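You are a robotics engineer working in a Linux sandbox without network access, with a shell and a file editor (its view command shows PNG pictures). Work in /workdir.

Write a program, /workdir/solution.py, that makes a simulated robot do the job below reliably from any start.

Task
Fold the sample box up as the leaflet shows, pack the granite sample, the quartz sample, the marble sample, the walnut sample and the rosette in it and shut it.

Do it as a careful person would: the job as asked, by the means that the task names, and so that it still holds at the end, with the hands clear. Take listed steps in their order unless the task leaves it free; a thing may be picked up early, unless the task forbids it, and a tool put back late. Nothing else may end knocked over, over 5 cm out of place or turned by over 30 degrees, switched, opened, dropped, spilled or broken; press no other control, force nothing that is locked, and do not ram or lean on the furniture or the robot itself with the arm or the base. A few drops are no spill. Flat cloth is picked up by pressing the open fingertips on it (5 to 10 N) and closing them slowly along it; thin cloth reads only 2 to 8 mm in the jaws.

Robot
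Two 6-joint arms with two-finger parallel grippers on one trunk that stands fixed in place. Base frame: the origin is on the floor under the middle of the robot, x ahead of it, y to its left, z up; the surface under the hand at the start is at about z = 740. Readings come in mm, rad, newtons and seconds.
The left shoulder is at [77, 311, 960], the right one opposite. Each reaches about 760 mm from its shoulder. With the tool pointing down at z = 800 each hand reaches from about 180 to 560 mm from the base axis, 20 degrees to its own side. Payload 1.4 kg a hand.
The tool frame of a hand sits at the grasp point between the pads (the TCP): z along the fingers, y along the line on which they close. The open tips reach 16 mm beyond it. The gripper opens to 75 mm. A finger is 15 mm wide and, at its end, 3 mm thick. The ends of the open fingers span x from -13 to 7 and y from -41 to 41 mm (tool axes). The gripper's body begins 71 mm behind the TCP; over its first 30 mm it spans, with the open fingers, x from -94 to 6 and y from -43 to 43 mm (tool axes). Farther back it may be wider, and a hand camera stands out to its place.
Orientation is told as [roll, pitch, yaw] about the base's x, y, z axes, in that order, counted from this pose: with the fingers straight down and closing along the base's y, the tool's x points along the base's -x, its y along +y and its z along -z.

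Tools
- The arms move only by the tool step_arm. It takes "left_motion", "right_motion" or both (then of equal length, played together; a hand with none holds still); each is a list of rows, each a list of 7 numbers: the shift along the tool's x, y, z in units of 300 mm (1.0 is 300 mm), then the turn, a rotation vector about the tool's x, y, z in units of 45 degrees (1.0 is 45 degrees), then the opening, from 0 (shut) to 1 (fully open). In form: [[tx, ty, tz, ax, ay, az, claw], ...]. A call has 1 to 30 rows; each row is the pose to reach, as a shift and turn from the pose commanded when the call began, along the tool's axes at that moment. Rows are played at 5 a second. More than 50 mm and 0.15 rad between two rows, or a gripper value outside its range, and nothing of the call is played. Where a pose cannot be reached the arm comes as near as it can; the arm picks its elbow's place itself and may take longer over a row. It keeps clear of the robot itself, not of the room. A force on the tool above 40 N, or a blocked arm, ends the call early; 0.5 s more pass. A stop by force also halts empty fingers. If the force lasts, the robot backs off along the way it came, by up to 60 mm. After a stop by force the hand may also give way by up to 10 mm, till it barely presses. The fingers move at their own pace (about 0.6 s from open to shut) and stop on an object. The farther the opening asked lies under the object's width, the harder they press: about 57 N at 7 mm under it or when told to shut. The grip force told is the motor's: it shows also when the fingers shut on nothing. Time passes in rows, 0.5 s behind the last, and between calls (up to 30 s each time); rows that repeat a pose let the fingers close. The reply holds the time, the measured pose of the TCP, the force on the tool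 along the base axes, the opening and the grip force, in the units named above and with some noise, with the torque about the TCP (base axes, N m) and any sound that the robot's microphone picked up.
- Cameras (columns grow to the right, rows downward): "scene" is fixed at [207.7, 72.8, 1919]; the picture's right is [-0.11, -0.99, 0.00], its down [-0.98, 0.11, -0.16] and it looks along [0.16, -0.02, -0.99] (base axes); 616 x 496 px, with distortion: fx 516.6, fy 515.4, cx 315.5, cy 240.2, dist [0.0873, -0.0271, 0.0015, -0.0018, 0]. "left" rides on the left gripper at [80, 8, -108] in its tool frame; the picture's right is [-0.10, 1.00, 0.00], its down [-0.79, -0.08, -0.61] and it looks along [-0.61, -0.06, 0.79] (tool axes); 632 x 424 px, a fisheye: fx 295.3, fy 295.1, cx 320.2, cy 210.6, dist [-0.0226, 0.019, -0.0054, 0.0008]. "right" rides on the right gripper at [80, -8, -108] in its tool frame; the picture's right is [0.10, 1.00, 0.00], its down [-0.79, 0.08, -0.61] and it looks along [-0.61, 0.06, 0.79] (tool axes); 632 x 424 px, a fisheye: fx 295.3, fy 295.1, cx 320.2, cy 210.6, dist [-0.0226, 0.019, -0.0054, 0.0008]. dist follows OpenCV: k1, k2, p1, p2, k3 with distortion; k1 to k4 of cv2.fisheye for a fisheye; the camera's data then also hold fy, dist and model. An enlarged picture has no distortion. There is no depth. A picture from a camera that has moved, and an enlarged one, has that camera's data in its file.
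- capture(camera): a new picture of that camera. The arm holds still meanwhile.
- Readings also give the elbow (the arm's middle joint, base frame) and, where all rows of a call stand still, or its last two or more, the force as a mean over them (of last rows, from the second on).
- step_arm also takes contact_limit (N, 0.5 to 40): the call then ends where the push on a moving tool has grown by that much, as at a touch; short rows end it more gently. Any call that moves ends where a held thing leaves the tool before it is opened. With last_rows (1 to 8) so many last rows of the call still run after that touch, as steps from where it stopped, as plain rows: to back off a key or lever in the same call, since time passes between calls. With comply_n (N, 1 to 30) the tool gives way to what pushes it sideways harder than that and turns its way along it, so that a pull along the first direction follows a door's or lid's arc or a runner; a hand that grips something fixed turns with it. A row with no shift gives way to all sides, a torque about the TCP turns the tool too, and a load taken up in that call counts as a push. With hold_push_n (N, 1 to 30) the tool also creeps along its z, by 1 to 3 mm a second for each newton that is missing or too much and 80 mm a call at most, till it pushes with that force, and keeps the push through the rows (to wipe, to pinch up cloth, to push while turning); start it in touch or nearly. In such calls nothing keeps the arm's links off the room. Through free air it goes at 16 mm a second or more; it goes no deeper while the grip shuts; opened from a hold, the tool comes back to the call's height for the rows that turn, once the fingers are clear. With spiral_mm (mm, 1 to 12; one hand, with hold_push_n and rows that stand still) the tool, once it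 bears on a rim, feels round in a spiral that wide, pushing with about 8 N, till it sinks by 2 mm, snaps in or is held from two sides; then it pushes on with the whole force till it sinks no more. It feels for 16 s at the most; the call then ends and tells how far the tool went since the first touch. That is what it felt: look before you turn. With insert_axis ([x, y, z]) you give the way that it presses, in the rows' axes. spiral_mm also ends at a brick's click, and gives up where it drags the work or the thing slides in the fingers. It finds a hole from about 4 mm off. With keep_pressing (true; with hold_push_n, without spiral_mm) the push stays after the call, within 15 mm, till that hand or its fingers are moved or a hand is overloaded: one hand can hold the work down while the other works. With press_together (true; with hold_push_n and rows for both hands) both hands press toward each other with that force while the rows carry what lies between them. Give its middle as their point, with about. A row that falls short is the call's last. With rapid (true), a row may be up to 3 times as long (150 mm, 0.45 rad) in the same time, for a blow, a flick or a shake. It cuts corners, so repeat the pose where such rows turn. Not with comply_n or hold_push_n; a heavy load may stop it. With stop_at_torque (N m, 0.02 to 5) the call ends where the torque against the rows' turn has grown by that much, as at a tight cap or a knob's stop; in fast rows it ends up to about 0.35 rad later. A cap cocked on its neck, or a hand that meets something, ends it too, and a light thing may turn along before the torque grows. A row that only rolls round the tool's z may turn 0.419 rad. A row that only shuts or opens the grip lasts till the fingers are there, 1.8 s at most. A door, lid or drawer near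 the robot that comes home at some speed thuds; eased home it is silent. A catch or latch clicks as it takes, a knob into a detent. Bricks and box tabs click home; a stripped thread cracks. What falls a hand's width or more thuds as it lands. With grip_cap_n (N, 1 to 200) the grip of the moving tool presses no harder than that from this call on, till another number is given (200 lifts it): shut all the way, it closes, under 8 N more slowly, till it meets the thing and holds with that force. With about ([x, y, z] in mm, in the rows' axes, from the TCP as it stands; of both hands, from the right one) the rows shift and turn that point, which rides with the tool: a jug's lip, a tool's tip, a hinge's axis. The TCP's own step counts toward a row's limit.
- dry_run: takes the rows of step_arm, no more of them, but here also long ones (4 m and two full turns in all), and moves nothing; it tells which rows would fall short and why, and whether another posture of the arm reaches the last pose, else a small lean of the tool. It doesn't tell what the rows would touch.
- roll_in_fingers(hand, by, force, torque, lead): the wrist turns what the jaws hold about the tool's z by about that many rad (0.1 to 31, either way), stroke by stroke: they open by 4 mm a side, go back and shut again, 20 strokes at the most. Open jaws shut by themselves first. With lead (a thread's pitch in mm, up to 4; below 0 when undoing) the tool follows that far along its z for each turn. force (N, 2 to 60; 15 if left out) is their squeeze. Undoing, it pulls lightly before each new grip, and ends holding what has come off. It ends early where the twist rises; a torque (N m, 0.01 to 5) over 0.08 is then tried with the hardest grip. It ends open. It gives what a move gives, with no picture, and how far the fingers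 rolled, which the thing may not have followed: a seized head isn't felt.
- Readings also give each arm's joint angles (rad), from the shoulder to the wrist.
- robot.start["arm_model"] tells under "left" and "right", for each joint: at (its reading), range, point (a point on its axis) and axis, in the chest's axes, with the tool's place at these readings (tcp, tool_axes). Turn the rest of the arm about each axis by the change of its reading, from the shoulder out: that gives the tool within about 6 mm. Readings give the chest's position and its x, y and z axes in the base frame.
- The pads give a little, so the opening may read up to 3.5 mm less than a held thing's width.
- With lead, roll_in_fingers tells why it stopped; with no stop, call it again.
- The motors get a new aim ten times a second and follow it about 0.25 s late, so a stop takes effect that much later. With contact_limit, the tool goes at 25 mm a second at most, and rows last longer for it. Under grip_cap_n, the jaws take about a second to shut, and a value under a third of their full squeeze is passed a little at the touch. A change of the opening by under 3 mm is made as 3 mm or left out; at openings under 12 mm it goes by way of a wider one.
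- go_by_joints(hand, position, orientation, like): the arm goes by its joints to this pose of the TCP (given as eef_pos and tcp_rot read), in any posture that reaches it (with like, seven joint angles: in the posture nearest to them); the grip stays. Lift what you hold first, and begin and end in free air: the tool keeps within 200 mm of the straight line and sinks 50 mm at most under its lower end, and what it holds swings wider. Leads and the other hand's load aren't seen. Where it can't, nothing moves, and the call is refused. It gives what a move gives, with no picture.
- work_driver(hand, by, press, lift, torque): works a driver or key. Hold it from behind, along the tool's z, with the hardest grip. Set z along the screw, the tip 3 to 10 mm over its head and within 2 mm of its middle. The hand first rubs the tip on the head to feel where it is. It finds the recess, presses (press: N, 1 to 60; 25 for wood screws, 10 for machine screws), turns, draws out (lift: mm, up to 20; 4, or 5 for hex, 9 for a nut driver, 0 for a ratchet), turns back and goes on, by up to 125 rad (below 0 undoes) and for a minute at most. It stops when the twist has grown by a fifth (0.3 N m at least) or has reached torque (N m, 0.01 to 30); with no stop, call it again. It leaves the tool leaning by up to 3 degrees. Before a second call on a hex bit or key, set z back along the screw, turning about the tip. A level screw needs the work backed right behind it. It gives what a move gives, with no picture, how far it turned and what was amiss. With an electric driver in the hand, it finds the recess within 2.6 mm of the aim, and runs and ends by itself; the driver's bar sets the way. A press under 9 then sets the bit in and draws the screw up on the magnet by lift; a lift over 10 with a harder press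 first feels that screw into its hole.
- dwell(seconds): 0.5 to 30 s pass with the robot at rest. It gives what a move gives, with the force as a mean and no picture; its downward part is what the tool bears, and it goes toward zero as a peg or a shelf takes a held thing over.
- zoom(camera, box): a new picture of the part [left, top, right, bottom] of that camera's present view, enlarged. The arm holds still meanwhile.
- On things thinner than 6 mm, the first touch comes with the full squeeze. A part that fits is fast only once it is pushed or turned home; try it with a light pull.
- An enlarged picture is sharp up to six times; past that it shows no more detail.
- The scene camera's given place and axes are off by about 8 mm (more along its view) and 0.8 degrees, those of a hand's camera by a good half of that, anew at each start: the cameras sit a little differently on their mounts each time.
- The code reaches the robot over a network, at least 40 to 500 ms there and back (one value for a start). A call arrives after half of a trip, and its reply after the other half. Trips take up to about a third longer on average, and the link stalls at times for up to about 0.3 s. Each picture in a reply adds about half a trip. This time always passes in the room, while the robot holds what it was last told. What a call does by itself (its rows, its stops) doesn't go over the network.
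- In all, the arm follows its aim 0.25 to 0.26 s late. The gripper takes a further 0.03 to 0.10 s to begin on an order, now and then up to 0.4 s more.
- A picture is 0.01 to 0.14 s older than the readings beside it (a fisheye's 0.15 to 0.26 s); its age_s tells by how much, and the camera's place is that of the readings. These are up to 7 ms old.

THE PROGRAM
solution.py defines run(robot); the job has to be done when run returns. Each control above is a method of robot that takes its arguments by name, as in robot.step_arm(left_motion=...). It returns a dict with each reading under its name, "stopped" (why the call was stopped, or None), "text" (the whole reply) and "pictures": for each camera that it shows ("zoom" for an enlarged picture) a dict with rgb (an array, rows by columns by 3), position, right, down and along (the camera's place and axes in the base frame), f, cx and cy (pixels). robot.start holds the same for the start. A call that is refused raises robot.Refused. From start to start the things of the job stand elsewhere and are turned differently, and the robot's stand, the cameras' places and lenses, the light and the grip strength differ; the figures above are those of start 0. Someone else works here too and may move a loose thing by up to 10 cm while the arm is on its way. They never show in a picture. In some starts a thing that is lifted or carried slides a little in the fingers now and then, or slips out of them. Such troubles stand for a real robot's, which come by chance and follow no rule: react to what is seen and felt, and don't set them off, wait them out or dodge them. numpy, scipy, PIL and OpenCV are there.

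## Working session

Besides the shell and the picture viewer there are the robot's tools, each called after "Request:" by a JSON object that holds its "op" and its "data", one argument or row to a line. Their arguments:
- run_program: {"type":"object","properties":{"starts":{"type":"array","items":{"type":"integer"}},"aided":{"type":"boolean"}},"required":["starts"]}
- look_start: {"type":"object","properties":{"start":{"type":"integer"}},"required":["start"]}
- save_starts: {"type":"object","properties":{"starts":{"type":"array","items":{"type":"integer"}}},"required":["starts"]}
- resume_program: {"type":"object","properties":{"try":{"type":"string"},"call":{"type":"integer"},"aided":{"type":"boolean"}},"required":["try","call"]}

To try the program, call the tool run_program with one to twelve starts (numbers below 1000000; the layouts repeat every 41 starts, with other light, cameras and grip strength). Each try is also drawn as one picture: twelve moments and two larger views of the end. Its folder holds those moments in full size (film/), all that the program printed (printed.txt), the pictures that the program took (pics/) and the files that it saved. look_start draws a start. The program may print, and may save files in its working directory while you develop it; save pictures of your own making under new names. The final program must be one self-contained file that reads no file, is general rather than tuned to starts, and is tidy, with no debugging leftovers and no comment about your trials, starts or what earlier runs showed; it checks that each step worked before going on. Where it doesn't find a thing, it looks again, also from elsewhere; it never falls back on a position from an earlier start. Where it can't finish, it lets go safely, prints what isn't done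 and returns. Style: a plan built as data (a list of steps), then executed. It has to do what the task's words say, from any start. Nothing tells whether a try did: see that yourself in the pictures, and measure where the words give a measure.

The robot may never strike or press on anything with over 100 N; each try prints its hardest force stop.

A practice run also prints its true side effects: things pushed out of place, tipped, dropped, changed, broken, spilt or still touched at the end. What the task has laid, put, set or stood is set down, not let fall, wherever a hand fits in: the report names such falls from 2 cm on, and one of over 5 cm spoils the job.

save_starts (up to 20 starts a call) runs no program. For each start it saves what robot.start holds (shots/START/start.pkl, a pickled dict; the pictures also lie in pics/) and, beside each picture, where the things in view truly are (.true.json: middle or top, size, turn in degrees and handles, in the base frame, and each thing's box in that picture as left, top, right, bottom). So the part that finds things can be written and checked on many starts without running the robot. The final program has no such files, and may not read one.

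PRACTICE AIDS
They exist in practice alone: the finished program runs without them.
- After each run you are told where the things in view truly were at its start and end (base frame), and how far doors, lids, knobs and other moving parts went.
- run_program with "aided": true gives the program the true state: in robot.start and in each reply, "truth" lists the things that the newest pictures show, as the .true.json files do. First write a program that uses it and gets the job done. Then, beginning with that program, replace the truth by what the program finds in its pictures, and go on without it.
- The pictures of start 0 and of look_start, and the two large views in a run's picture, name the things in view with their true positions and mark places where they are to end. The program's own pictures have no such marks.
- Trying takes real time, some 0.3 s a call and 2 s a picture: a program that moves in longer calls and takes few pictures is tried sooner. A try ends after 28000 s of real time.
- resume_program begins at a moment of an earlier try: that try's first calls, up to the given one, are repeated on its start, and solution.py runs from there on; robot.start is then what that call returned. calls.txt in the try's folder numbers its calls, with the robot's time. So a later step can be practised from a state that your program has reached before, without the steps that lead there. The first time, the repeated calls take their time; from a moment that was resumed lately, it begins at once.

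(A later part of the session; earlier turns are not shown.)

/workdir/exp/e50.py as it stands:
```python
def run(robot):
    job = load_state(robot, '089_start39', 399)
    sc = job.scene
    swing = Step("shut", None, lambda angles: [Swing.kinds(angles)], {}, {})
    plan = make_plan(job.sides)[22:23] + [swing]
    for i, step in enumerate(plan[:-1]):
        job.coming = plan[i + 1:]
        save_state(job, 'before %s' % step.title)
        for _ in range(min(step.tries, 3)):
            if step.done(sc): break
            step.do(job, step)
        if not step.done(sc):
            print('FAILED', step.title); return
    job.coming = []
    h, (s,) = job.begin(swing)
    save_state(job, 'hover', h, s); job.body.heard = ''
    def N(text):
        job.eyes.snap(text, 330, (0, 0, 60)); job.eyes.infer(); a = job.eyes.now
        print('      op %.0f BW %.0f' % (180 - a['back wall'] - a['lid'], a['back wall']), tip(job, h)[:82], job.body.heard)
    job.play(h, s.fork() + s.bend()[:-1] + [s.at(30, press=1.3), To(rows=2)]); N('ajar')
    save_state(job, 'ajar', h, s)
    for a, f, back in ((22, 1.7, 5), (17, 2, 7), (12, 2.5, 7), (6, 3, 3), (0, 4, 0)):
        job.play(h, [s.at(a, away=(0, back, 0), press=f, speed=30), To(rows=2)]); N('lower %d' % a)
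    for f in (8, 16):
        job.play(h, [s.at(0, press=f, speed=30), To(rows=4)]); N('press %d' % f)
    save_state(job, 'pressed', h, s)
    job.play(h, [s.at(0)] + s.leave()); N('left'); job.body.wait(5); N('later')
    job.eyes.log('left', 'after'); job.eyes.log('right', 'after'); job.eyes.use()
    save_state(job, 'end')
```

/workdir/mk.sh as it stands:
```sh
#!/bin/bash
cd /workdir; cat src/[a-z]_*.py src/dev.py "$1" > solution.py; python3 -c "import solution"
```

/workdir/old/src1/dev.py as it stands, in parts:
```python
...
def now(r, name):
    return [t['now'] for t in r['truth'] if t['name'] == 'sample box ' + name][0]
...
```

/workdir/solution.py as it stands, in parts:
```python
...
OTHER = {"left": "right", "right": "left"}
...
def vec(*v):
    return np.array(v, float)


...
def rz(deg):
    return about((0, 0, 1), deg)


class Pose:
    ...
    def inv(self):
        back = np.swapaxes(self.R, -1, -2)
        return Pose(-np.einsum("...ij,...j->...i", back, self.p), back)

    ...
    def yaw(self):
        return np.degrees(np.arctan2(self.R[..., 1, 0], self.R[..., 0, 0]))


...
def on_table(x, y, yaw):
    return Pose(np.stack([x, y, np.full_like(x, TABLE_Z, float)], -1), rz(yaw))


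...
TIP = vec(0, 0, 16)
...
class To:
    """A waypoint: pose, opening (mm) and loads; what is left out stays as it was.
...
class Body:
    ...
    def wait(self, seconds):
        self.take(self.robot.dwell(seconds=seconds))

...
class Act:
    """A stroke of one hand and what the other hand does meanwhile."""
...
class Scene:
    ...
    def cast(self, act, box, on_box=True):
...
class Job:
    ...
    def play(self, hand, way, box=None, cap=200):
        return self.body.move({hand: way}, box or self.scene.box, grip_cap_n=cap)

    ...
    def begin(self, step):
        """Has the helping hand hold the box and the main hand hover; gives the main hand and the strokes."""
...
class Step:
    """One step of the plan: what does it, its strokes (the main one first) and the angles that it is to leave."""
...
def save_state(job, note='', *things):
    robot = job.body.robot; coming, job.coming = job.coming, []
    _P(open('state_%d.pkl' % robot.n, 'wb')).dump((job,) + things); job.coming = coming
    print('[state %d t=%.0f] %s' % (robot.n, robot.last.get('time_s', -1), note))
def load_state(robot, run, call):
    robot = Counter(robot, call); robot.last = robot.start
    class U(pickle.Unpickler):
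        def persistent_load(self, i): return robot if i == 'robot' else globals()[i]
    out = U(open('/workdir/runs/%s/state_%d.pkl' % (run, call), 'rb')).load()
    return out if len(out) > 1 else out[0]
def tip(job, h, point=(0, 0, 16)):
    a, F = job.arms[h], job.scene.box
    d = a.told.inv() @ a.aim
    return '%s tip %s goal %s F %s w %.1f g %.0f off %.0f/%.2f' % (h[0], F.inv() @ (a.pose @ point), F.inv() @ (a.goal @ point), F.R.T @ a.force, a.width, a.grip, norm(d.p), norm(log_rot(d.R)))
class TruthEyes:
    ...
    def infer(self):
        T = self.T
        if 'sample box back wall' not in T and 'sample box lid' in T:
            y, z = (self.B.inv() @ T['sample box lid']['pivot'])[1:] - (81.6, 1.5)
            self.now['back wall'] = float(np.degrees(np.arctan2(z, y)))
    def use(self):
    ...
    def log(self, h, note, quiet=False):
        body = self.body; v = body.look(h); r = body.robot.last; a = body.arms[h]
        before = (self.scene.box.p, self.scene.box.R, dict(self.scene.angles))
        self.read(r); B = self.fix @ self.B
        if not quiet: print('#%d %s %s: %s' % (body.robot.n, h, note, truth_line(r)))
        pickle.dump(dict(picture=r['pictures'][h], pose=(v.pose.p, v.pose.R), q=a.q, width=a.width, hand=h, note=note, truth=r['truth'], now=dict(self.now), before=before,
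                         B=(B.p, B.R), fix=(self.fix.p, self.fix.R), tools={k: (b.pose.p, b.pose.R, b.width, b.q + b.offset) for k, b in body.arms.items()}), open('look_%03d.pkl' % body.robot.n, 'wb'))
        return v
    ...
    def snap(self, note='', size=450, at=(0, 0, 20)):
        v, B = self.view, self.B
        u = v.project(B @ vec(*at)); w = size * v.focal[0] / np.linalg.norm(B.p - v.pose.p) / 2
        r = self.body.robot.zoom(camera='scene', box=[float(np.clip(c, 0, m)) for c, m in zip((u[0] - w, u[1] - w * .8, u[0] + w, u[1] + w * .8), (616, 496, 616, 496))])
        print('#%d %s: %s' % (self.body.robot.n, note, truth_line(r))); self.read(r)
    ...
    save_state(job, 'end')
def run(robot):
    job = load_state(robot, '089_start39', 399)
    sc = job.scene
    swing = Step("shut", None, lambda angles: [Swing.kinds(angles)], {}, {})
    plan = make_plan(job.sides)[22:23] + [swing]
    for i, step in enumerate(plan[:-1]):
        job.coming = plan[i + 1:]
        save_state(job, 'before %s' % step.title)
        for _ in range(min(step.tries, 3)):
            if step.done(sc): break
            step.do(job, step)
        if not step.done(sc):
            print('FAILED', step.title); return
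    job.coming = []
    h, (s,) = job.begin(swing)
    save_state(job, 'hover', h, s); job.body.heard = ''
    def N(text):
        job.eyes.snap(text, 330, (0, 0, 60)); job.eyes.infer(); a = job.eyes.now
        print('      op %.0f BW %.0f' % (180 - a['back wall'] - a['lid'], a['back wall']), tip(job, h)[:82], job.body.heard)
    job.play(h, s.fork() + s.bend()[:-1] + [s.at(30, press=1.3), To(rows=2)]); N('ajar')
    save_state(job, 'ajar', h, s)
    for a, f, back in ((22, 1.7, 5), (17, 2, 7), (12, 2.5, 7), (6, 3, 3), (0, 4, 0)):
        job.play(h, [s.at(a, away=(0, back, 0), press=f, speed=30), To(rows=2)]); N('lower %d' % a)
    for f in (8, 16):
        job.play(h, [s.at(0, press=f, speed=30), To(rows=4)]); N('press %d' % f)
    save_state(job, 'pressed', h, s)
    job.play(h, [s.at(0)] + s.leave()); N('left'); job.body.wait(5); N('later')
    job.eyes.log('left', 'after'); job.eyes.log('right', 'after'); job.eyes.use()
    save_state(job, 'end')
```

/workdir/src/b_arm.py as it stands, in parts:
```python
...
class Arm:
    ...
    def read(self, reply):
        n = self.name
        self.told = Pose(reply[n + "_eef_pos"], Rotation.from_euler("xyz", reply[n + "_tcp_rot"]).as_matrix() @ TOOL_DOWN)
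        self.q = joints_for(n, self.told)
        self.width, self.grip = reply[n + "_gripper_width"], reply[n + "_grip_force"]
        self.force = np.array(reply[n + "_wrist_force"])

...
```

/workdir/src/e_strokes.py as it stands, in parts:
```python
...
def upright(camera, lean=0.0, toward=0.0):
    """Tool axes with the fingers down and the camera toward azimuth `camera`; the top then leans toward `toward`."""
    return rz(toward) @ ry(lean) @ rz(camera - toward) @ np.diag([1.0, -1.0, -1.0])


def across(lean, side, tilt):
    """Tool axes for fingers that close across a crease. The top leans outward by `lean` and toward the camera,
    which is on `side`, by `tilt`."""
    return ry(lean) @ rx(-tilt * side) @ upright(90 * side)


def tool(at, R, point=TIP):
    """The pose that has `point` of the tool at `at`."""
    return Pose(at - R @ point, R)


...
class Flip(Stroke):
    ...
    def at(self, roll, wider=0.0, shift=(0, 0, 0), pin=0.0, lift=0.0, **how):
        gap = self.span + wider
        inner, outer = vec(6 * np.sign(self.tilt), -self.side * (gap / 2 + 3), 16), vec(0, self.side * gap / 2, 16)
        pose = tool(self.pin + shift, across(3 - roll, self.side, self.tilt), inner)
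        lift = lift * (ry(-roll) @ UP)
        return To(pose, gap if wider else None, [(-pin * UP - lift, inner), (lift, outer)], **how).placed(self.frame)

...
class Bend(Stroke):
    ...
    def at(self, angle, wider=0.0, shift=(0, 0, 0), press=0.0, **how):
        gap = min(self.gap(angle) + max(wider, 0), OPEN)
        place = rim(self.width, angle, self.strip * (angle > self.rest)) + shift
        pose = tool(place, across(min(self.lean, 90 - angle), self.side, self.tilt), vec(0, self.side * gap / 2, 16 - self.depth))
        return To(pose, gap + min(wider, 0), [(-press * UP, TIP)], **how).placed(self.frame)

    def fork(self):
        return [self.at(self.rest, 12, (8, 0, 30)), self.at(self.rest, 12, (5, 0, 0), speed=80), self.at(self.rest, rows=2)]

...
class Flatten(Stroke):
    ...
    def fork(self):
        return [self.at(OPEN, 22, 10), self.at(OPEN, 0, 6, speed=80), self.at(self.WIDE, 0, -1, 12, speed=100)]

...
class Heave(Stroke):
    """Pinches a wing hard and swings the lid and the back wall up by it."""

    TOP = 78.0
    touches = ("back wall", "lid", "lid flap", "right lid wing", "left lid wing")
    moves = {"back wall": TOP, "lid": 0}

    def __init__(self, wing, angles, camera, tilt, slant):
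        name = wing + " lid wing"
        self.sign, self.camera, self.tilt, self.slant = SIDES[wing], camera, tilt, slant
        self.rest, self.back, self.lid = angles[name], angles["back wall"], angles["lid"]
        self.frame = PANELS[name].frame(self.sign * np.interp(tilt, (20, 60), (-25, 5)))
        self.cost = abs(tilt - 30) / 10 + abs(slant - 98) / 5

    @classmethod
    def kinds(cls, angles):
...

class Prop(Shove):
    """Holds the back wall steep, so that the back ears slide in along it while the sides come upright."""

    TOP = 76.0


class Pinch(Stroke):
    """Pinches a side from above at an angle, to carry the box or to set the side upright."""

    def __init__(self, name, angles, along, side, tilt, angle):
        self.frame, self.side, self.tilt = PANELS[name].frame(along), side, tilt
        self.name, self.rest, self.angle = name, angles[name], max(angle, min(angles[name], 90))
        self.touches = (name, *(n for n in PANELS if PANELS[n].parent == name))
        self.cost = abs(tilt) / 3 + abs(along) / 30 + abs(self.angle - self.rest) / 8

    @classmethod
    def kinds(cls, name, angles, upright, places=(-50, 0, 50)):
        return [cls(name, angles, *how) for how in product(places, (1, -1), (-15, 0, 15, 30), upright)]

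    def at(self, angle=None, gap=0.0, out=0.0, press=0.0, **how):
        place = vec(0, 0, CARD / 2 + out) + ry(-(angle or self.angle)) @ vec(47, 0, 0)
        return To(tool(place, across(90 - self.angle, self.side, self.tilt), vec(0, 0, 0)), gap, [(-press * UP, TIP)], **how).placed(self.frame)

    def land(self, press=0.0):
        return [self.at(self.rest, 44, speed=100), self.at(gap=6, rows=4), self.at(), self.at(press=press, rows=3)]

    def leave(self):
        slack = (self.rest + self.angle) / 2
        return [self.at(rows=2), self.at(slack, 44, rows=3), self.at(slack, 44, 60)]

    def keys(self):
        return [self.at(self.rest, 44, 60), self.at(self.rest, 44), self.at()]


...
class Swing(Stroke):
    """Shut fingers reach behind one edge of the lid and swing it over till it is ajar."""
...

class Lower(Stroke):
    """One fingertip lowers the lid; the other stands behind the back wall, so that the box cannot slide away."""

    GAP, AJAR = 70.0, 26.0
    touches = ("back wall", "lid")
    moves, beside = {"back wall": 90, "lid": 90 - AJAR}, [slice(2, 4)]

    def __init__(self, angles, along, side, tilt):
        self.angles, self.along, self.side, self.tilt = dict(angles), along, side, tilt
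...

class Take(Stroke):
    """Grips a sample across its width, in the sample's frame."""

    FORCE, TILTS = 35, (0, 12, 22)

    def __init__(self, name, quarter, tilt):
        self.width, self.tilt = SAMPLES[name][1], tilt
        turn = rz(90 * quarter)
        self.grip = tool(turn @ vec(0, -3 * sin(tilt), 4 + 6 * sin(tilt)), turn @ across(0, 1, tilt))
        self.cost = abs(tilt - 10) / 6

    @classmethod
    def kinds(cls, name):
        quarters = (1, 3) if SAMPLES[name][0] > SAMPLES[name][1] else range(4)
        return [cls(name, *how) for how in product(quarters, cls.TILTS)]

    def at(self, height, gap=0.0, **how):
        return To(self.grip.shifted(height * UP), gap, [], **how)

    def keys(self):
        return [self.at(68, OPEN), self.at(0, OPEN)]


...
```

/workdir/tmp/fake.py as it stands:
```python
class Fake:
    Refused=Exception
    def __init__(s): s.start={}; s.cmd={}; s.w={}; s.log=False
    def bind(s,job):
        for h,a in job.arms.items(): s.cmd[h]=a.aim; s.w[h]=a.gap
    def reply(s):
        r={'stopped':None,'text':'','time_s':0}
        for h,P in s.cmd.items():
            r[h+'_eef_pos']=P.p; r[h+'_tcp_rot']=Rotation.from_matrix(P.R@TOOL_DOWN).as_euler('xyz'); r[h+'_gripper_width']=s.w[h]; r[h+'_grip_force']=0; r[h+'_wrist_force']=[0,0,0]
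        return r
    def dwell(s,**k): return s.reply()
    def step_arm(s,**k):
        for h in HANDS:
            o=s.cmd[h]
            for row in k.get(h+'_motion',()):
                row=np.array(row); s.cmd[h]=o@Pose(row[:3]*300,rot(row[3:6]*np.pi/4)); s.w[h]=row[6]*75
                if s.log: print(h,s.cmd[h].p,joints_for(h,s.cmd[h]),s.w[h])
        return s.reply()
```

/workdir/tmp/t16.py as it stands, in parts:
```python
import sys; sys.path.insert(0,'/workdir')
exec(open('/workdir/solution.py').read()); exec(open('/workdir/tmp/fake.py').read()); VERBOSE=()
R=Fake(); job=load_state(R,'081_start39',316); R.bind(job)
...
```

```bash
cd /workdir && python3 - <<'E'
import re
s=open('src/e_strokes.py').read()
a=s.index('class Prop(Shove):'); b=s.index('class Pinch(Stroke):')
s=s[:a]+s[b:]
a=s.index('class Lower(Stroke):'); b=s.index('class Take(Stroke):')
open('tmp/e_strokes_lower_poke.py','w').write(s[a:b])
s=s[:a]+'''class Prop(Swing):
    """Holds the back wall steep by the lid, so that the back ears slide in along it while the sides come upright."""

    AJAR = 98.0

    def bend(self):
        return [self.at(a, press=np.interp(a, (self.AJAR, 130), (1.2, 0))) for a in np.linspace(self.start, self.AJAR, 5)]

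    def leave(self):
        return [self.at(115), self.at(125, 6), self.at(125, 10, (55, -15, 45))]

    def keys(self):
        return [self.at(self.start, 12, (55, -15, 45)), self.fork()[-1], self.at(self.AJAR)]


'''+s[b:]
open('src/e_strokes.py','w').write(s)
E
./mk.sh exp/e50.py
```

```text
(no output)
```

Request:
{"op": "resume_program", "data": {
  "try": "089_start39",
  "call": 399,
  "aided": true
}}

```text
start 39: the program ran to its end; ended at 1202 s after 123 calls; force stops 0; side effects: none; picture: runs/092_start39/film.png
truly, at the start (base frame, mm): sample box middle [420.0, -113.0, 741.0], turned -165.0 degrees; granite sample middle [377.0, 186.0, 750.0], turned 70.0 degrees; sample box inside top [420.0, -114.0, 743.0], turned -165.0 degrees; quartz sample middle [477.0, 130.0, 750.0], turned -102.0 degrees; marble sample middle [259.0, 308.0, 750.0], turned 135.0 degrees; walnut sample middle [607.0, 226.0, 749.0], turned -94.0 degrees; rosette middle [506.0, 245.0, 750.0], turned -142.0 degrees; sample box right front ear middle [275.0, -39.0, 741.0], turned to -0.0 degrees (shut 90.0, open 0.0); sample box inner wall middle [378.0, 47.0, 741.0], turned to -0.0 degrees (shut 90.0, open 0.0); sample box right side middle [301.0, -143.0, 741.0], turned to 0.0 degrees (shut 90.0, open 0.0); sample box front wall middle [393.0, -9.0, 741.0], turned to -0.0 degrees (shut 90.0, open 0.0); sample box wall top middle [386.0, 19.0, 741.0], turned to -0.0 degrees (shut 90.0, open 0.0); sample box left front ear middle [511.0, 22.0, 741.0], turned to -0.0 degrees (shut 90.0, open 0.0); sample box right back ear middle [328.0, -246.0, 741.0], turned to 0.0 degrees (shut 90.0, open 0.0); sample box back wall middle [447.0, -216.0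, 741.0], turned to -0.0 degrees (shut 90.0, open 0.0); sample box left side middle [538.0, -82.0, 741.0], turned to 0.0 degrees (shut 90.0, open 0.0)
truly, at the end (base frame, mm): sample box middle [406.0, -72.0, 741.0], turned -167.0 degrees; granite sample middle [377.0, 186.0, 750.0], turned 70.0 degrees; sample box inside top [406.0, -74.0, 743.0], turned -167.0 degrees; quartz sample middle [477.0, 130.0, 750.0], turned -102.0 degrees; marble sample middle [259.0, 308.0, 750.0], turned 135.0 degrees; walnut sample middle [607.0, 226.0, 749.0], turned -94.0 degrees; rosette middle [506.0, 245.0, 750.0], turned -142.0 degrees; sample box right lid wing middle [356.0, -257.0, 841.0], turned to 94.6 degrees (shut 90.0, open 0.0); sample box lid flap middle [457.0, -290.0, 889.0], turned to 90.2 degrees (shut 90.0, open 0.0); sample box lid middle [447.0, -247.0, 823.0], turned to -0.2 degrees (shut 90.0, open 0.0); sample box right back ear middle [357.0, -166.0, 768.0], turned to 84.8 degrees (shut 90.0, open 0.0); sample box back wall middle [429.0, -170.0, 758.0], turned to 40.0 degrees (shut 90.0, open 0.0); sample box left lid wing middle [532.0, -216.0, 841.0], turned to 95.7 degrees (shut 90.0, open 0.0); sample box right side middle [311.0, -94.0, 767.0], turned to 88.7 degrees (shut 90.0, open 0.0); sample box left back ear middle [491.0, -135.0, 768.0], turned to 84.8 degrees (shut 90.0, open 0.0); sample box right front ear middle [322.0, -11.0, 768.0], turned to 89.6 degrees (shut 90.0, open 0.0)
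truly, parts that move: sample box right front ear turns from 90 (shut) to 0 (open) degrees: -0 at the start, -0 to 105.8 on the way, 89.6 at the end; sample box inner wall turns from 90 (shut) to 0 (open) degrees: -0 at the start, -0 to 124.2 on the way, 99.2 at the end; sample box right side turns from 90 (shut) to 0 (open) degrees: 0 at the start, 0 to 92 on the way, 88.7 at the end; sample box front wall turns from 90 (shut) to 0 (open) degrees: -0 at the start, -0 to 93.9 on the way, 89.5 at the end; sample box wall top turns from 90 (shut) to 0 (open) degrees: -0 at the start, -1.2 to 80.4 on the way, 79.9 at the end; sample box left front ear turns from 90 (shut) to 0 (open) degrees: -0 at the start, -0 to 107 on the way, 89.6 at the end; sample box right back ear turns from 90 (shut) to 0 (open) degrees: 0 at the start, 0 to 88.8 on the way, 84.8 at the end; sample box back wall turns from 90 (shut) to 0 (open) degrees: -0 at the start, -0 to 41.4 on the way, 40 at the end
right side': 89, 'left side': 89}: box [393, -184, 741] y208 t0 RW=95 LFE=90 WT=80 IW=99 FW=90 LS=89 RBE=84 FLAP=90
[state 500 t=-1] hover
#502 ajar: box [406, -69, 741] y191 t0 RW=95 RBE=85 FLAP=90 BW=41 RS=89 LW=96 LBE=85 RFE=90 WT=80 IW=99
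      op 138 BW 41 r tip [82.9 10.2 92.3] goal [72.4 15.2 97.5] F [0.5 0.5 0.6] w 0.0 g 42 off 4/0.01 
[state 502 t=-1] ajar
#504 lower 22: box [406, -69, 741] y191 t0 RW=95 RBE=85 BW=41 FLAP=90 RS=89 LW=96 LBE=85 RFE=90 WT=80 IW=99
      op 138 BW 41 r tip [84.8  8.6 79.7] goal [72.4 14.3 87.2] F [ 0.5 -0.1  0.9] w 0.0 g 41 off 4/0 
#506 lower 17: box [406, -69, 741] y191 t0 RW=95 RBE=85 BW=41 FLAP=90 RS=89 LBE=85 LW=96 RFE=90 WT=80 IW=99
      op 138 BW 41 r tip [86.5  7.7 71.6] goal [72.4 13.5 80.4] F [1.1 0.4 0.7] w 0.0 g 42 off 4/0.01 
#508 lower 12: box [406, -69, 741] y191 t0 RW=95 RBE=85 BW=41 RS=89 FLAP=90 LBE=85 LW=96 RFE=90 WT=80 IW=99
      op 138 BW 41 r tip [89.4  4.2 62.5] goal [72.4 11.2 73.2] F [-0.8  0.9  0.2] w 0.0 g 42 off 5/0 
#510 lower 6: box [406, -69, 741] y191 t0 RW=95 RBE=85 BW=41 RS=89 FLAP=90 LBE=85 LW=96 RFE=90 IW=99 WT=80
      op 138 BW 41 r tip [92.4 -1.6 51.4] goal [72.4  5.4 64.4] F [-0.4  0.5 -0.2] w 0.0 g 42 off 6/0 
#512 lower 0: box [406, -69, 741] y191 t0 RW=95 RBE=85 BW=41 RS=89 FLAP=90 LBE=85 RFE=90 LW=96 IW=99 WT=80
      op 138 BW 41 r tip [94.9 -4.4 40.8] goal [72.4  1.6 55.5] F [-0.4  0.5 -0.2] w 0.0 g 42 off 5/0 
#514 press 8: box [406, -69, 741] y191 t0 RW=95 RBE=85 RS=89 BW=41 FLAP=90 LBE=85 RFE=90 LW=96 IW=99 WT=80
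      op 138 BW 41 r tip [111.1  -7.3  31.6] goal [72.4  1.6 55.5] F [1.  0.5 0.8] w 0.0 g 42 off 5/0 
#516 press 16: box [406, -69, 741] y191 t0 RW=95 RBE=85 RS=89 BW=41 FLAP=90 RFE=90 LBE=85 LW=96 IW=99 WT=80
      op 138 BW 41 r tip [147.8 -14.3  15.2] goal [72.4  1.6 55.5] F [-0.  -0.7 -0.6] w 0.0 g 42 off  
[state 516 t=-1] pressed
#518 left: box [406, -72, 741] y193 t0 RW=95 FLAP=90 RBE=85 BW=40 LW=96 RS=89 LBE=85 RFE=90 WT=80 IW=99
      op 140 BW 40 r tip [137.1  84.5 165.3] goal [132.4  85.2 164.4] F [-1.9  0.2 -1.6] w 0.0 g 41 o 
#520 later: box [406, -72, 741] y193 t0 RW=95 FLAP=90 RBE=85 BW=40 LW=96 RS=89 LBE=85 RFE=90 WT=80 IW=99
      op 140 BW 40 r tip [136.6  85.5 166.8] goal [132.4  85.2 164.4] F [-1.5  0.4  0.7] w 0.0 g 41 o 
#521 left after: box [406, -72, 741] y193 t0 RW=95 FLAP=90 RBE=85 BW=40 LW=96 RS=89 LBE=85 RFE=90
#522 right after: box [406, -72, 741] y193 t0 RW=95 FLAP=90 RBE=85 BW=40 LW=96 RS=89 LBE=85 RFE=90
[state 522 t=-1] end
```

```bash
cd /workdir && cut -c1-170 runs/092_start39/printed.txt | grep -v "^[lr] tip" | head -24
```

```text
[state 399 t=991] before roll the inner wall in
70 0 lead 0.0 l tip [-58.7 -86.4  38.4] goal [-58.  -84.2  39.5] F [ 0.2 -5.8  0.9] w 71.0 g 0 off 27/0.09
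24 0.8 lead 0.0 l tip [-57.8 -81.3  41.6] goal [-58.  -84.2  39.6] F [ 0.6 -2.   5. ] w 24.8 g 3 off 72/0.24
24 0.8 lead -2.15753138813152 l tip [-58.8 -83.   41.8] goal [-58.  -86.4  39.6] F [-0.1  0.4  6.2] w 24.8 g 3 off 75/0.25
#418 left beak: box [398, -187, 741] y210 t0 LFE=105 IW=61 FW=92 BW=39 RS=64 RBE=73 LS=64 LBE=71
#422 right A: box [396, -190, 742] y209 t0 LS=92 LFE=90 WT=3 LBE=92 IW=66 FW=88 BW=38 RFE=102 LW=96
#426 right B: box [397, -191, 741] y209 t0 RS=92 LFE=88 WT=4 IW=82 FW=85 RFE=90 RBE=88 LS=76 BW=37
[state 426 t=-1] B
#428 left rolled: box [398, -191, 741] y209 t0 RS=92 LFE=99 WT=3 IW=70 FW=90 RFE=90 RBE=88 LS=73 BW=37
#432 right propped: box [398, -191, 741] y209 t0 RW=95 LFE=99 WT=3 IW=83 FW=88 LID=4 LS=76 RBE=87 FLAP=90
[state 432 t=-1] propped
#435 left pushed 16: box [398, -191, 741] y209 t0 RW=95 LFE=103 WT=4 IW=90 FW=91 LID=4 LS=79 RBE=87 FLAP=90
#438 left pushed 24: box [398, -191, 741] y209 t0 RW=95 LFE=102 WT=3 IW=96 FW=90 LID=4 LS=81 RBE=87 FLAP=90
#441 left pushed 24: box [398, -191, 741] y209 t0 RW=95 LFE=90 WT=7 IW=106 FW=90 LID=4 LS=81 RBE=88 FLAP=90
#444 left pushed 30: box [397, -190, 741] y209 t0 RW=95 LFE=90 WT=17 IW=113 FW=90 LID=4 LS=83 RBE=88 FLAP=90
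#446 left squeezed : box [397, -190, 741] y209 t0 LFE=90 RW=95 WT=38 IW=116 FW=89 LID=4 LS=86 RBE=88 FLAP=90
#450 left pressed : box [397, -190, 742] y209 t1 LFE=90 RW=95 WT=60 IW=119 FW=90 LID=4 LS=88 RBE=89 FLAP=90
#454 left pressed : box [397, -190, 743] y209 t1 LFE=90 RW=95 WT=62 IW=118 FW=90 LID=4 LS=88 RBE=89 FLAP=90
#458 left pressed : box [397, -190, 743] y209 t1 LFE=90 RW=95 WT=63 IW=116 FW=90 LID=4 LS=88 RBE=89 FLAP=90
#462 left pressed : box [397, -190, 743] y209 t1 LFE=90 RW=95 WT=65 IW=115 FW=90 LID=4 LS=88 RBE=89 FLAP=90
#466 left pressed : box [397, -190, 743] y209 t1 LFE=90 RW=95 WT=67 IW=113 FW=90 LID=4 LS=88 RBE=89 FLAP=90
#470 left pressed : box [397, -190, 743] y209 t1 LFE=90 RW=95 WT=68 IW=112 FW=90 LID=4 LS=88 RBE=89 FLAP=90
#474 left pressed : box [397, -190, 743] y209 t1 LFE=90 RW=95 WT=70 IW=110 FW=90 LID=4 LS=88 RBE=89 FLAP=90
#478 left pressed : box [397, -190, 742] y209 t1 LFE=90 RW=95 WT=71 IW=109 FW=90 LID=4 LS=88 RBE=89 FLAP=90
```

```bash
cd /workdir
cut -c1-190 runs/092_start39/printed.txt | grep -v "^[lr] tip" | sed -n 25,34p; awk '/^class Swing/,/^class Prop/' src/e_strokes.py | grep -n "start\|angles" 
```

```text
#482 left pressed : box [397, -190, 742] y209 t1 LFE=90 RW=95 WT=74 IW=106 FW=90 LID=4 LS=88 RBE=89 FLAP=90
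#486 left pressed : box [397, -190, 743] y209 t1 LFE=90 RW=95 WT=76 IW=104 FW=90 LID=4 LS=89 RBE=89 FLAP=90
#490 left pressed : box [397, -190, 743] y209 t1 LFE=90 RW=95 WT=80 IW=101 FW=90 LID=4 LS=89 RBE=89 FLAP=90
  <492 step_arm of 1 rows: None | heard: click, click>
#494 left pressed click, click: box [397, -190, 743] y209 t1 LFE=90 RW=95 WT=80 IW=100 FW=90 LID=4 LS=89 RBE=89 FLAP=90
#497 left {'front wall': 90, 'wall top': 85, 'inner wall': 95, 'right side': 89, 'left side': 89}: box [393, -184, 741] y208 t0 RW=95 LFE=90 WT=80 IW=99 FW=90 LS=89 RBE=84 FLAP=90
[state 500 t=-1] hover
#502 ajar: box [406, -69, 741] y191 t0 RW=95 RBE=85 FLAP=90 BW=41 RS=89 LW=96 LBE=85 RFE=90 WT=80 IW=99
      op 138 BW 41 r tip [82.9 10.2 92.3] goal [72.4 15.2 97.5] F [0.5 0.5 0.6] w 0.0 g 42 off 4/0.01 
[state 502 t=-1] ajar
7:    def __init__(self, angles, end, lean, turn, camera):
8:        self.angles, self.end, self.lean, self.turn, self.camera = dict(angles), end, lean, turn, camera
9:        self.start = 180 - angles["back wall"] - angles["lid"]
13:    def kinds(cls, angles):
14:        return [cls(angles, *how) for how in product((1, -1), (35, 45, 55), (-30, -15, 0, 15), (-90, -135, 180))]
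21:        place = lid_point(back_wall_at(self.angles, opening), opening, np.interp(opening, (80, 135), (80, 55)), sunk - 1.5 - clear)
25:        return [self.at(self.start, 12, (35, 0, 0), speed=150), self.at(self.start, 12)]
28:        return [self.at(a, press=np.interp(a, (30, 130), (1.2, 0))) for a in np.linspace(self.start, self.AJAR, 10)]
34:        return [self.at(self.start, 12, (55, -15, 45)), self.fork()[-1], self.at(80), self.at(self.AJAR), self.leave()[-1]]
```

```bash
cd /workdir && cat > tmp/t17.py <<'E'
exec(open('/workdir/solution.py').read().replace("def run(","def run_("))
exec(open('/workdir/tmp/fake.py').read())
job,h,s = load_state(Fake(), '092_start39', 500)
print(job.scene.angles, h, s.start, s.end, s.lean, s.turn, s.camera, job.scene.box.p, job.scene.box.yaw())
E
python3 tmp/t17.py; tail -25 runs/092_start39/calls.txt | cut -c1-100 | head -8
```

```text
{'floor': 0.0, 'front wall': 89.5, 'wall top': 79.9, 'inner wall': 99.2, 'back wall': 36.1, 'lid': -1.4, 'lid flap': 90.2, 'right side': 88.7, 'right front ear': 89.6, 'right back ear': 84.2, 'right lid wing': 94.6, 'left side': 88.7, 'left front ear': 89.6, 'left back ear': 84.2, 'left lid wing': 95.8} right 145.3 1 45 0 -90 [ 390.  -179.6  740. ] -151.68640752099154
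498 1173.7 s step_arm
499 1175.0 s step_arm
500 1175.1 s capture
501 1180.0 s step_arm
502 1180.1 s zoom
503 1181.6 s step_arm
504 1181.7 s zoom
505 1183.2 s step_arm
```

```bash
cd /workdir && python3 - <<'E'
s=open('exp/e50.py').read()
s=s.replace("job = load_state(robot, '089_start39', 399)","job = load_state(robot, '092_start39', 500)[0]\n    job.scene.angles['back wall'] = job.eyes.now['back wall'] = 41")
s=s.replace("[22:23]","[23:28]").replace("min(step.tries, 3)","min(step.tries, 6)")
open('exp/e51.py','w').write(s)
E
./mk.sh exp/e51.py
```

```text
(no output)
```

Request:
{"op": "resume_program", "data": {
  "try": "092_start39",
  "call": 500,
  "aided": true
}}

```text
start 39: the program ran to its end; ended at 1325 s after 93 calls; force stops 0; side effects: none; picture: runs/093_start39/film.png
truly, at the start (base frame, mm): sample box middle [420.0, -113.0, 741.0], turned -165.0 degrees; granite sample middle [377.0, 186.0, 750.0], turned 70.0 degrees; sample box inside top [420.0, -114.0, 743.0], turned -165.0 degrees; quartz sample middle [477.0, 130.0, 750.0], turned -102.0 degrees; marble sample middle [259.0, 308.0, 750.0], turned 135.0 degrees; walnut sample middle [607.0, 226.0, 749.0], turned -94.0 degrees; rosette middle [506.0, 245.0, 750.0], turned -142.0 degrees; sample box right front ear middle [275.0, -39.0, 741.0], turned to -0.0 degrees (shut 90.0, open 0.0); sample box inner wall middle [378.0, 47.0, 741.0], turned to -0.0 degrees (shut 90.0, open 0.0); sample box right side middle [301.0, -143.0, 741.0], turned to 0.0 degrees (shut 90.0, open 0.0); sample box front wall middle [393.0, -9.0, 741.0], turned to -0.0 degrees (shut 90.0, open 0.0); sample box wall top middle [386.0, 19.0, 741.0], turned to -0.0 degrees (shut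 90.0, open 0.0); sample box left front ear middle [511.0, 22.0, 741.0], turned to -0.0 degrees (shut 90.0, open 0.0); sample box right back ear middle [328.0, -246.0, 741.0], turned to 0.0 degrees (shut 90.0, open 0.0); sample box back wall middle [447.0, -216.0, 741.0], turned to -0.0 degrees (shut 90.0, open 0.0); sample box left side middle [538.0, -82.0, 741.0], turned to 0.0 degrees (shut 90.0, open 0.0)
truly, at the end (base frame, mm): sample box middle [348.0, -25.0, 741.0], turned -145.0 degrees; granite sample middle [412.0, -20.0, 753.0], turned -55.0 degrees; sample box inside top [349.0, -26.0, 743.0], turned -145.0 degrees; quartz sample middle [364.0, -54.0, 753.0], turned -145.0 degrees; marble sample middle [321.0, -84.0, 753.0], turned -54.0 degrees; walnut sample middle [364.0, 24.0, 752.0], turned -145.0 degrees; rosette middle [298.0, -26.0, 753.0], turned -145.0 degrees; sample box right lid wing middle [328.0, -153.0, 860.0], turned to 94.6 degrees (shut 90.0, open 0.0); sample box lid flap middle [400.0, -98.0, 934.0], turned to 87.7 degrees (shut 90.0, open 0.0); sample box lid middle [414.0, -117.0, 857.0], turned to 41.9 degrees (shut 90.0, open 0.0); sample box right back ear middle [339.0, -130.0, 768.0], turned to 86.0 degrees (shut 90.0, open 0.0); sample box right side middle [269.0, -81.0, 767.0], turned to 88.7 degrees (shut 90.0, open 0.0); sample box back wall middle [405.0, -105.0, 761.0], turned to 49.5 degrees (shut 90.0, open 0.0); sample box left back ear middle [451.0, -50.0, 768.0], turned to 86.0 degrees (shut 90.0, open 0.0); sample box wall top middle [303.0, 40.0, 793.0], turned to 79.9 degrees (shut 90.0, open 0.0); sample box inner wall middle [305.0, 36.0, 769.0], turned to 99.2 degrees (shut 90.0, open 0.0)
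truly, parts that move: sample box right front ear turns from 90 (shut) to 0 (open) degrees: -0 at the start, -0 to 105.8 on the way, 89.6 at the end; sample box inner wall turns from 90 (shut) to 0 (open) degrees: -0 at the start, -0 to 124.2 on the way, 99.2 at the end; sample box right side turns from 90 (shut) to 0 (open) degrees: 0 at the start, 0 to 92 on the way, 88.7 at the end; sample box front wall turns from 90 (shut) to 0 (open) degrees: -0 at the start, -0 to 93.9 on the way, 89.5 at the end; sample box wall top turns from 90 (shut) to 0 (open) degrees: -0 at the start, -1.2 to 80.4 on the way, 79.9 at the end; sample box left front ear turns from 90 (shut) to 0 (open) degrees: -0 at the start, -0 to 107 on the way, 89.6 at the end; sample box right back ear turns from 90 (shut) to 0 (open) degrees: 0 at the start, 0 to 90.1 on the way, 86 at the end; sample box back wall turns from 90 (shut) to 0 (open) degrees: -0 at the start, -0 to 90.5 on the way, 49.5 at the end
ff 7/0.01
#566 left put: box [355, -47, 741] y223 t0 RFE=90 IW=99 RS=89 FW=90 WT=80 RBE=84 LFE=90 BW=36 LS=89
packed rosette [ 43.1 -29.2   0. ] -1 [304.0, -55.0, 753.0]
[state 571 t=-1] hover
#573 ajar: box [346, -30, 741] y216 t0 RW=95 LID=43 RBE=90 RS=89 BW=90 FLAP=90 RFE=90 WT=80 IW=99
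      op 47 BW 90 r tip [73.8 15.3 97.3] goal [72.4 14.3 95.9] F [-0.4  1.8  1.9] w 0.0 g 38 off 11/ 
[state 573 t=-1] ajar
#575 lower 22: box [346, -30, 741] y216 t0 RW=95 LID=52 RBE=90 RS=89 BW=90 FLAP=90 RFE=90 WT=80 IW=99
      op 38 BW 90 r tip [73.8 11.  87.6] goal [72.4 13.6 85.4] F [0.2 1.1 3. ] w 0.0 g 39 off 13/0.0 
#577 lower 17: box [346, -30, 741] y216 t0 RW=95 RBE=90 RS=89 LID=57 BW=90 FLAP=90 RFE=90 WT=80 IW=99
      op 32 BW 90 r tip [74.1  9.4 82.2] goal [72.4 13.1 79.2] F [0.3 0.4 1.6] w 0.0 g 38 off 15/0.0 
#579 lower 12: box [346, -30, 741] y216 t0 RW=95 RBE=90 RS=89 LID=65 BW=90 RFE=90 FLAP=90 WT=80 IW=99
      op 25 BW 90 r tip [75.1  7.2 74.6] goal [72.4 11.1 72.9] F [-1.2  1.   2.7] w 0.0 g 38 off 16/ 
#581 lower 6: box [346, -30, 741] y216 t0 RW=95 RS=89 RBE=90 LID=73 BW=90 RFE=90 FLAP=90 WT=80 IW=99
      op 17 BW 90 r tip [74.7  4.4 67.6] goal [72.4  5.5 65.1] F [4.1 3.4 9.2] w 0.0 g 39 off 20/0.0 
#583 lower 0: box [348, -26, 741] y216 t0 RW=95 RS=89 RBE=90 LID=73 BW=90 RFE=90 FLAP=90 WT=80 IW=99
      op 17 BW 90 r tip [71.   2.5 66.9] goal [72.4  1.6 57.2] F [ 6.6  2.7 14.9] w 0.0 g 38 off 32/ 
#585 press 8: box [348, -26, 741] y216 t0 RW=95 RS=89 RBE=90 LID=73 BW=90 RFE=90 FLAP=89 WT=80 IW=99
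      op 17 BW 90 r tip [71.4  2.2 65.7] goal [72.4  1.6 57.2] F [ 6.3  3.2 17.4] w 0.0 g 38 off 52/ 
#587 press 16: box [348, -26, 741] y216 t0 RW=95 RS=89 RBE=90 LID=73 BW=90 RFE=90 FLAP=88 WT=80 IW=99
      op 16 BW 90 r tip [75.6  1.  60.8] goal [72.4  1.6 57.2] F [ 6.8  1.8 25.7] w 0.0 g 38 off 88/ 
[state 587 t=-1] pressed
#589 left: box [348, -25, 741] y215 t0 RW=95 FLAP=88 LID=42 RBE=86 RS=89 BW=50 LW=96 LBE=86 RFE=90
      op 89 BW 50 r tip [136.5  84.3 163.7] goal [132.4  85.2 164.4] F [-3.6  3.1  0.1] w 0.0 g 38 o 
#591 later: box [348, -25, 741] y215 t0 RW=95 FLAP=88 LID=42 RBE=86 RS=89 BW=50 LW=96 LBE=86 RFE=90
      op 89 BW 50 r tip [136.5  84.4 164. ] goal [132.4  85.2 164.4] F [-1.3  0.2 -0.5] w 0.0 g 39 o 
#592 left after: box [348, -25, 741] y215 t0 RW=95 FLAP=88 LID=42 RBE=86 RS=89 BW=50 LW=96 LBE=86 RFE=90
#593 right after: box [348, -25, 741] y215 t0 RW=95 FLAP=88 LID=42 RBE=86 RS=89 BW=50 LW=96 LBE=86 RFE=90
[state 593 t=-1] end
```

```bash
cd /workdir && python3 - <<'E'
s=open('src/e_strokes.py').read()
s=s.replace('''class Take(Stroke):''','''class Guide(Stroke):
    """Shut fingertips hold the box by the top of its front wall, and then push the flap in over it."""

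    TOP, IN = -78.0, -69.0
    touches = ("front wall", "wall top", "inner wall", "right front ear", "left front ear", "lid", "lid flap")

    def __init__(self, along, side, lean, tilt):
        self.along, self.R = along, rz(-90) @ across(lean, side, tilt)
        self.cost, self.lead = abs(along) / 15 + abs(lean - 22) / 4 + abs(tilt) / 6, np.zeros(3)

    @classmethod
    def kinds(cls):
        return [cls(*how) for how in product((-30, 0, 30), (1, -1), (16, 22, 30), (-15, 0, 15, 30))]

    def at(self, y=TOP, z=56.0, push=(0, 0, 0), speed=60, **how):
        return To(tool(vec(self.along, y, z) + self.lead, self.R), 0, [(vec(*push), TIP)], speed, **how)

    def land(self):
        return [self.at(z=64, speed=100), self.at(rows=3), self.at(push=(0, 0, -7), rows=3)]

    def push_in(self):
        return self.at(self.IN, 60, (0, 1.2, 0), rows=4)

    def leave(self):
        return [self.at(-88, 66), self.at(-112, 115, speed=150)]

    def keys(self):
        return [self.at(-112, 115), self.land()[-1], self.push_in()]


class Take(Stroke):''')
s=s.replace('''    touches = ("back wall", "lid", "lid flap", "right lid wing", "left lid wing")

    def __init__(self, angles, end, lean, turn, camera):''','''    touches = ("back wall", "lid", "lid flap", "right lid wing", "left lid wing")
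    moves = {"back wall": 90, "lid": 90 - AJAR}

    def __init__(self, angles, end, lean, turn, camera):''')
open('src/e_strokes.py','w').write(s)
E
cat > exp/e52.py <<'E'
def run(robot):
    job = load_state(robot, '093_start39', 571)[0]
    sc = job.scene
    shut = Step("shut", None, lambda angles: [Swing.kinds(angles), Guide.kinds()], {}, {})
    job.coming = []
    h, (s, g) = job.begin(shut); o = OTHER[h]
    save_state(job, 'hover', h, s, g); job.body.heard = ''
    def N(text):
        job.eyes.snap(text, 330, (0, 0, 60)); job.eyes.infer(); a = job.eyes.now
        print('      op %.0f BW %.0f' % (180 - a['back wall'] - a['lid'], a['back wall']), tip(job, h)[:70], '|', tip(job, o)[:70], job.body.heard)
    N('held')
    job.play(h, s.fork() + s.bend()[:-1] + [s.at(30, press=1.3), To(rows=2)]); N('30')
    job.play(h, [s.at(21, press=1.6, speed=30), To(rows=2)]); N('21')
    save_state(job, 'ajar', h, s, g)
    job.play(o, [g.at(z=58, rows=3)])
    for k in range(3):
        job.play(o, [g.push_in()])
        miss = vec(g.along, g.IN, 60) - sc.box.inv() @ (job.arms[o].pose @ TIP)
        N('poke')
        if abs(miss[1]) < 2: break
        g.lead += 0.9 * miss * (0, 1, 1)
    job.play(h, [s.at(8, press=2.5, speed=30), To(rows=2)]); N('8')
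    g.lead *= 0
    job.play(o, g.leave()); N('guide left')
    for f in (4, 9, 16):
        job.play(h, [s.at(0, press=f, speed=30), To(rows=4)]); N('press %d' % f)
    save_state(job, 'pressed', h, s, g)
    job.play(h, [s.at(0)] + s.leave()); N('left'); job.body.wait(5); N('later')
    job.eyes.log('left', 'after'); job.eyes.log('right', 'after'); job.eyes.use()
    save_state(job, 'end')
E
./mk.sh exp/e52.py; cat > tmp/t17.py <<'E'
exec(open('/workdir/solution.py').read().replace("def run(","def run_("))
exec(open('/workdir/tmp/fake.py').read())
job = load_state(Fake(), '093_start39', 571)[0]
sc=job.scene; A=sc.angles
act=Act(A,Swing.kinds(A),Guide.kinds())
print(sc.box.p, sc.box.yaw(), act.choices[1].clear.round())
for x,y,yaw in [(*sc.box.p[:2],sc.box.yaw())]+[(x,y,w) for x in (340,400,460) for y in (-120,-40,40) for w in (165,180,195,210,230,250)]:
    c=sc.cast(act,on_table(x,y,yaw))
    if c.room>-5: print('%d %d %d: %.0f/%.0f'%(x,y,yaw,c.score,c.room), end=' | ')
E
python3 tmp/t17.py
```

```text
[351.9 -43.1 740. ] -136.68640752099154 [ 34.  51.  92.  36.  48.  67.  97.  44.  59.  85. 105.  60.  29. 159. 138.  86.  33. 166. 141.  92.  54. 166. 145. 100.  25.  96. 132.  80.  40. 105. 144.  89.  60. 116. 159. 104.  25.  96. 132.
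  80.  40. 105. 144.  89.  60. 116. 159. 104.  29. 159. 138.  86.  33. 168. 141.  92.  54. 169. 145. 100.  34.  51.  92.  36.  47.  67.  97.  44.  59.  85. 105.  60.]
351 -43 -136: 22/25 | 340 -120 210: 4/9 | 340 -120 230: 23/25 | 340 -120 250: -39/-5 | 340 -40 210: 1/4 | 340 -40 230: 21/25 | 340 -40 250: -36/-3 | 340 40 210: 1/4 | 340 40 230: 13/16 | 340 40 250: -33/-3 | 400 -120 195: 22/25 | 400 -120 210: 24/25 | 400 -120 230: 24/25 | 400 -120 250: 22/25 | 400 -40 195: 11/15 | 400 -40 210: 24/25 | 400 -40 230: 24/25 | 400 -40 250: 22/25 | 400 40 195: 11/15 | 400 40 210: 24/25 | 400 40 230: 24/25 | 400 40 250: 24/25 | 460 -120 180: 20/25 | 460 -120 195: 24/25 | 460 -120 210: 24/25 | 460 -120 230: 24/25 | 460 -120 250: 18/25 | 460 -40 180: 13/18 | 460 -40 195: 23/25 | 460 -40 210: 24/25 | 460 -40 230: 24/25 | 460 -40 250: 16/23 | 460 40 195: 23/25 | 460 40 210: 24/25 | 460 40 230: 24/25 | 460 40 250: 12/19 | 
```

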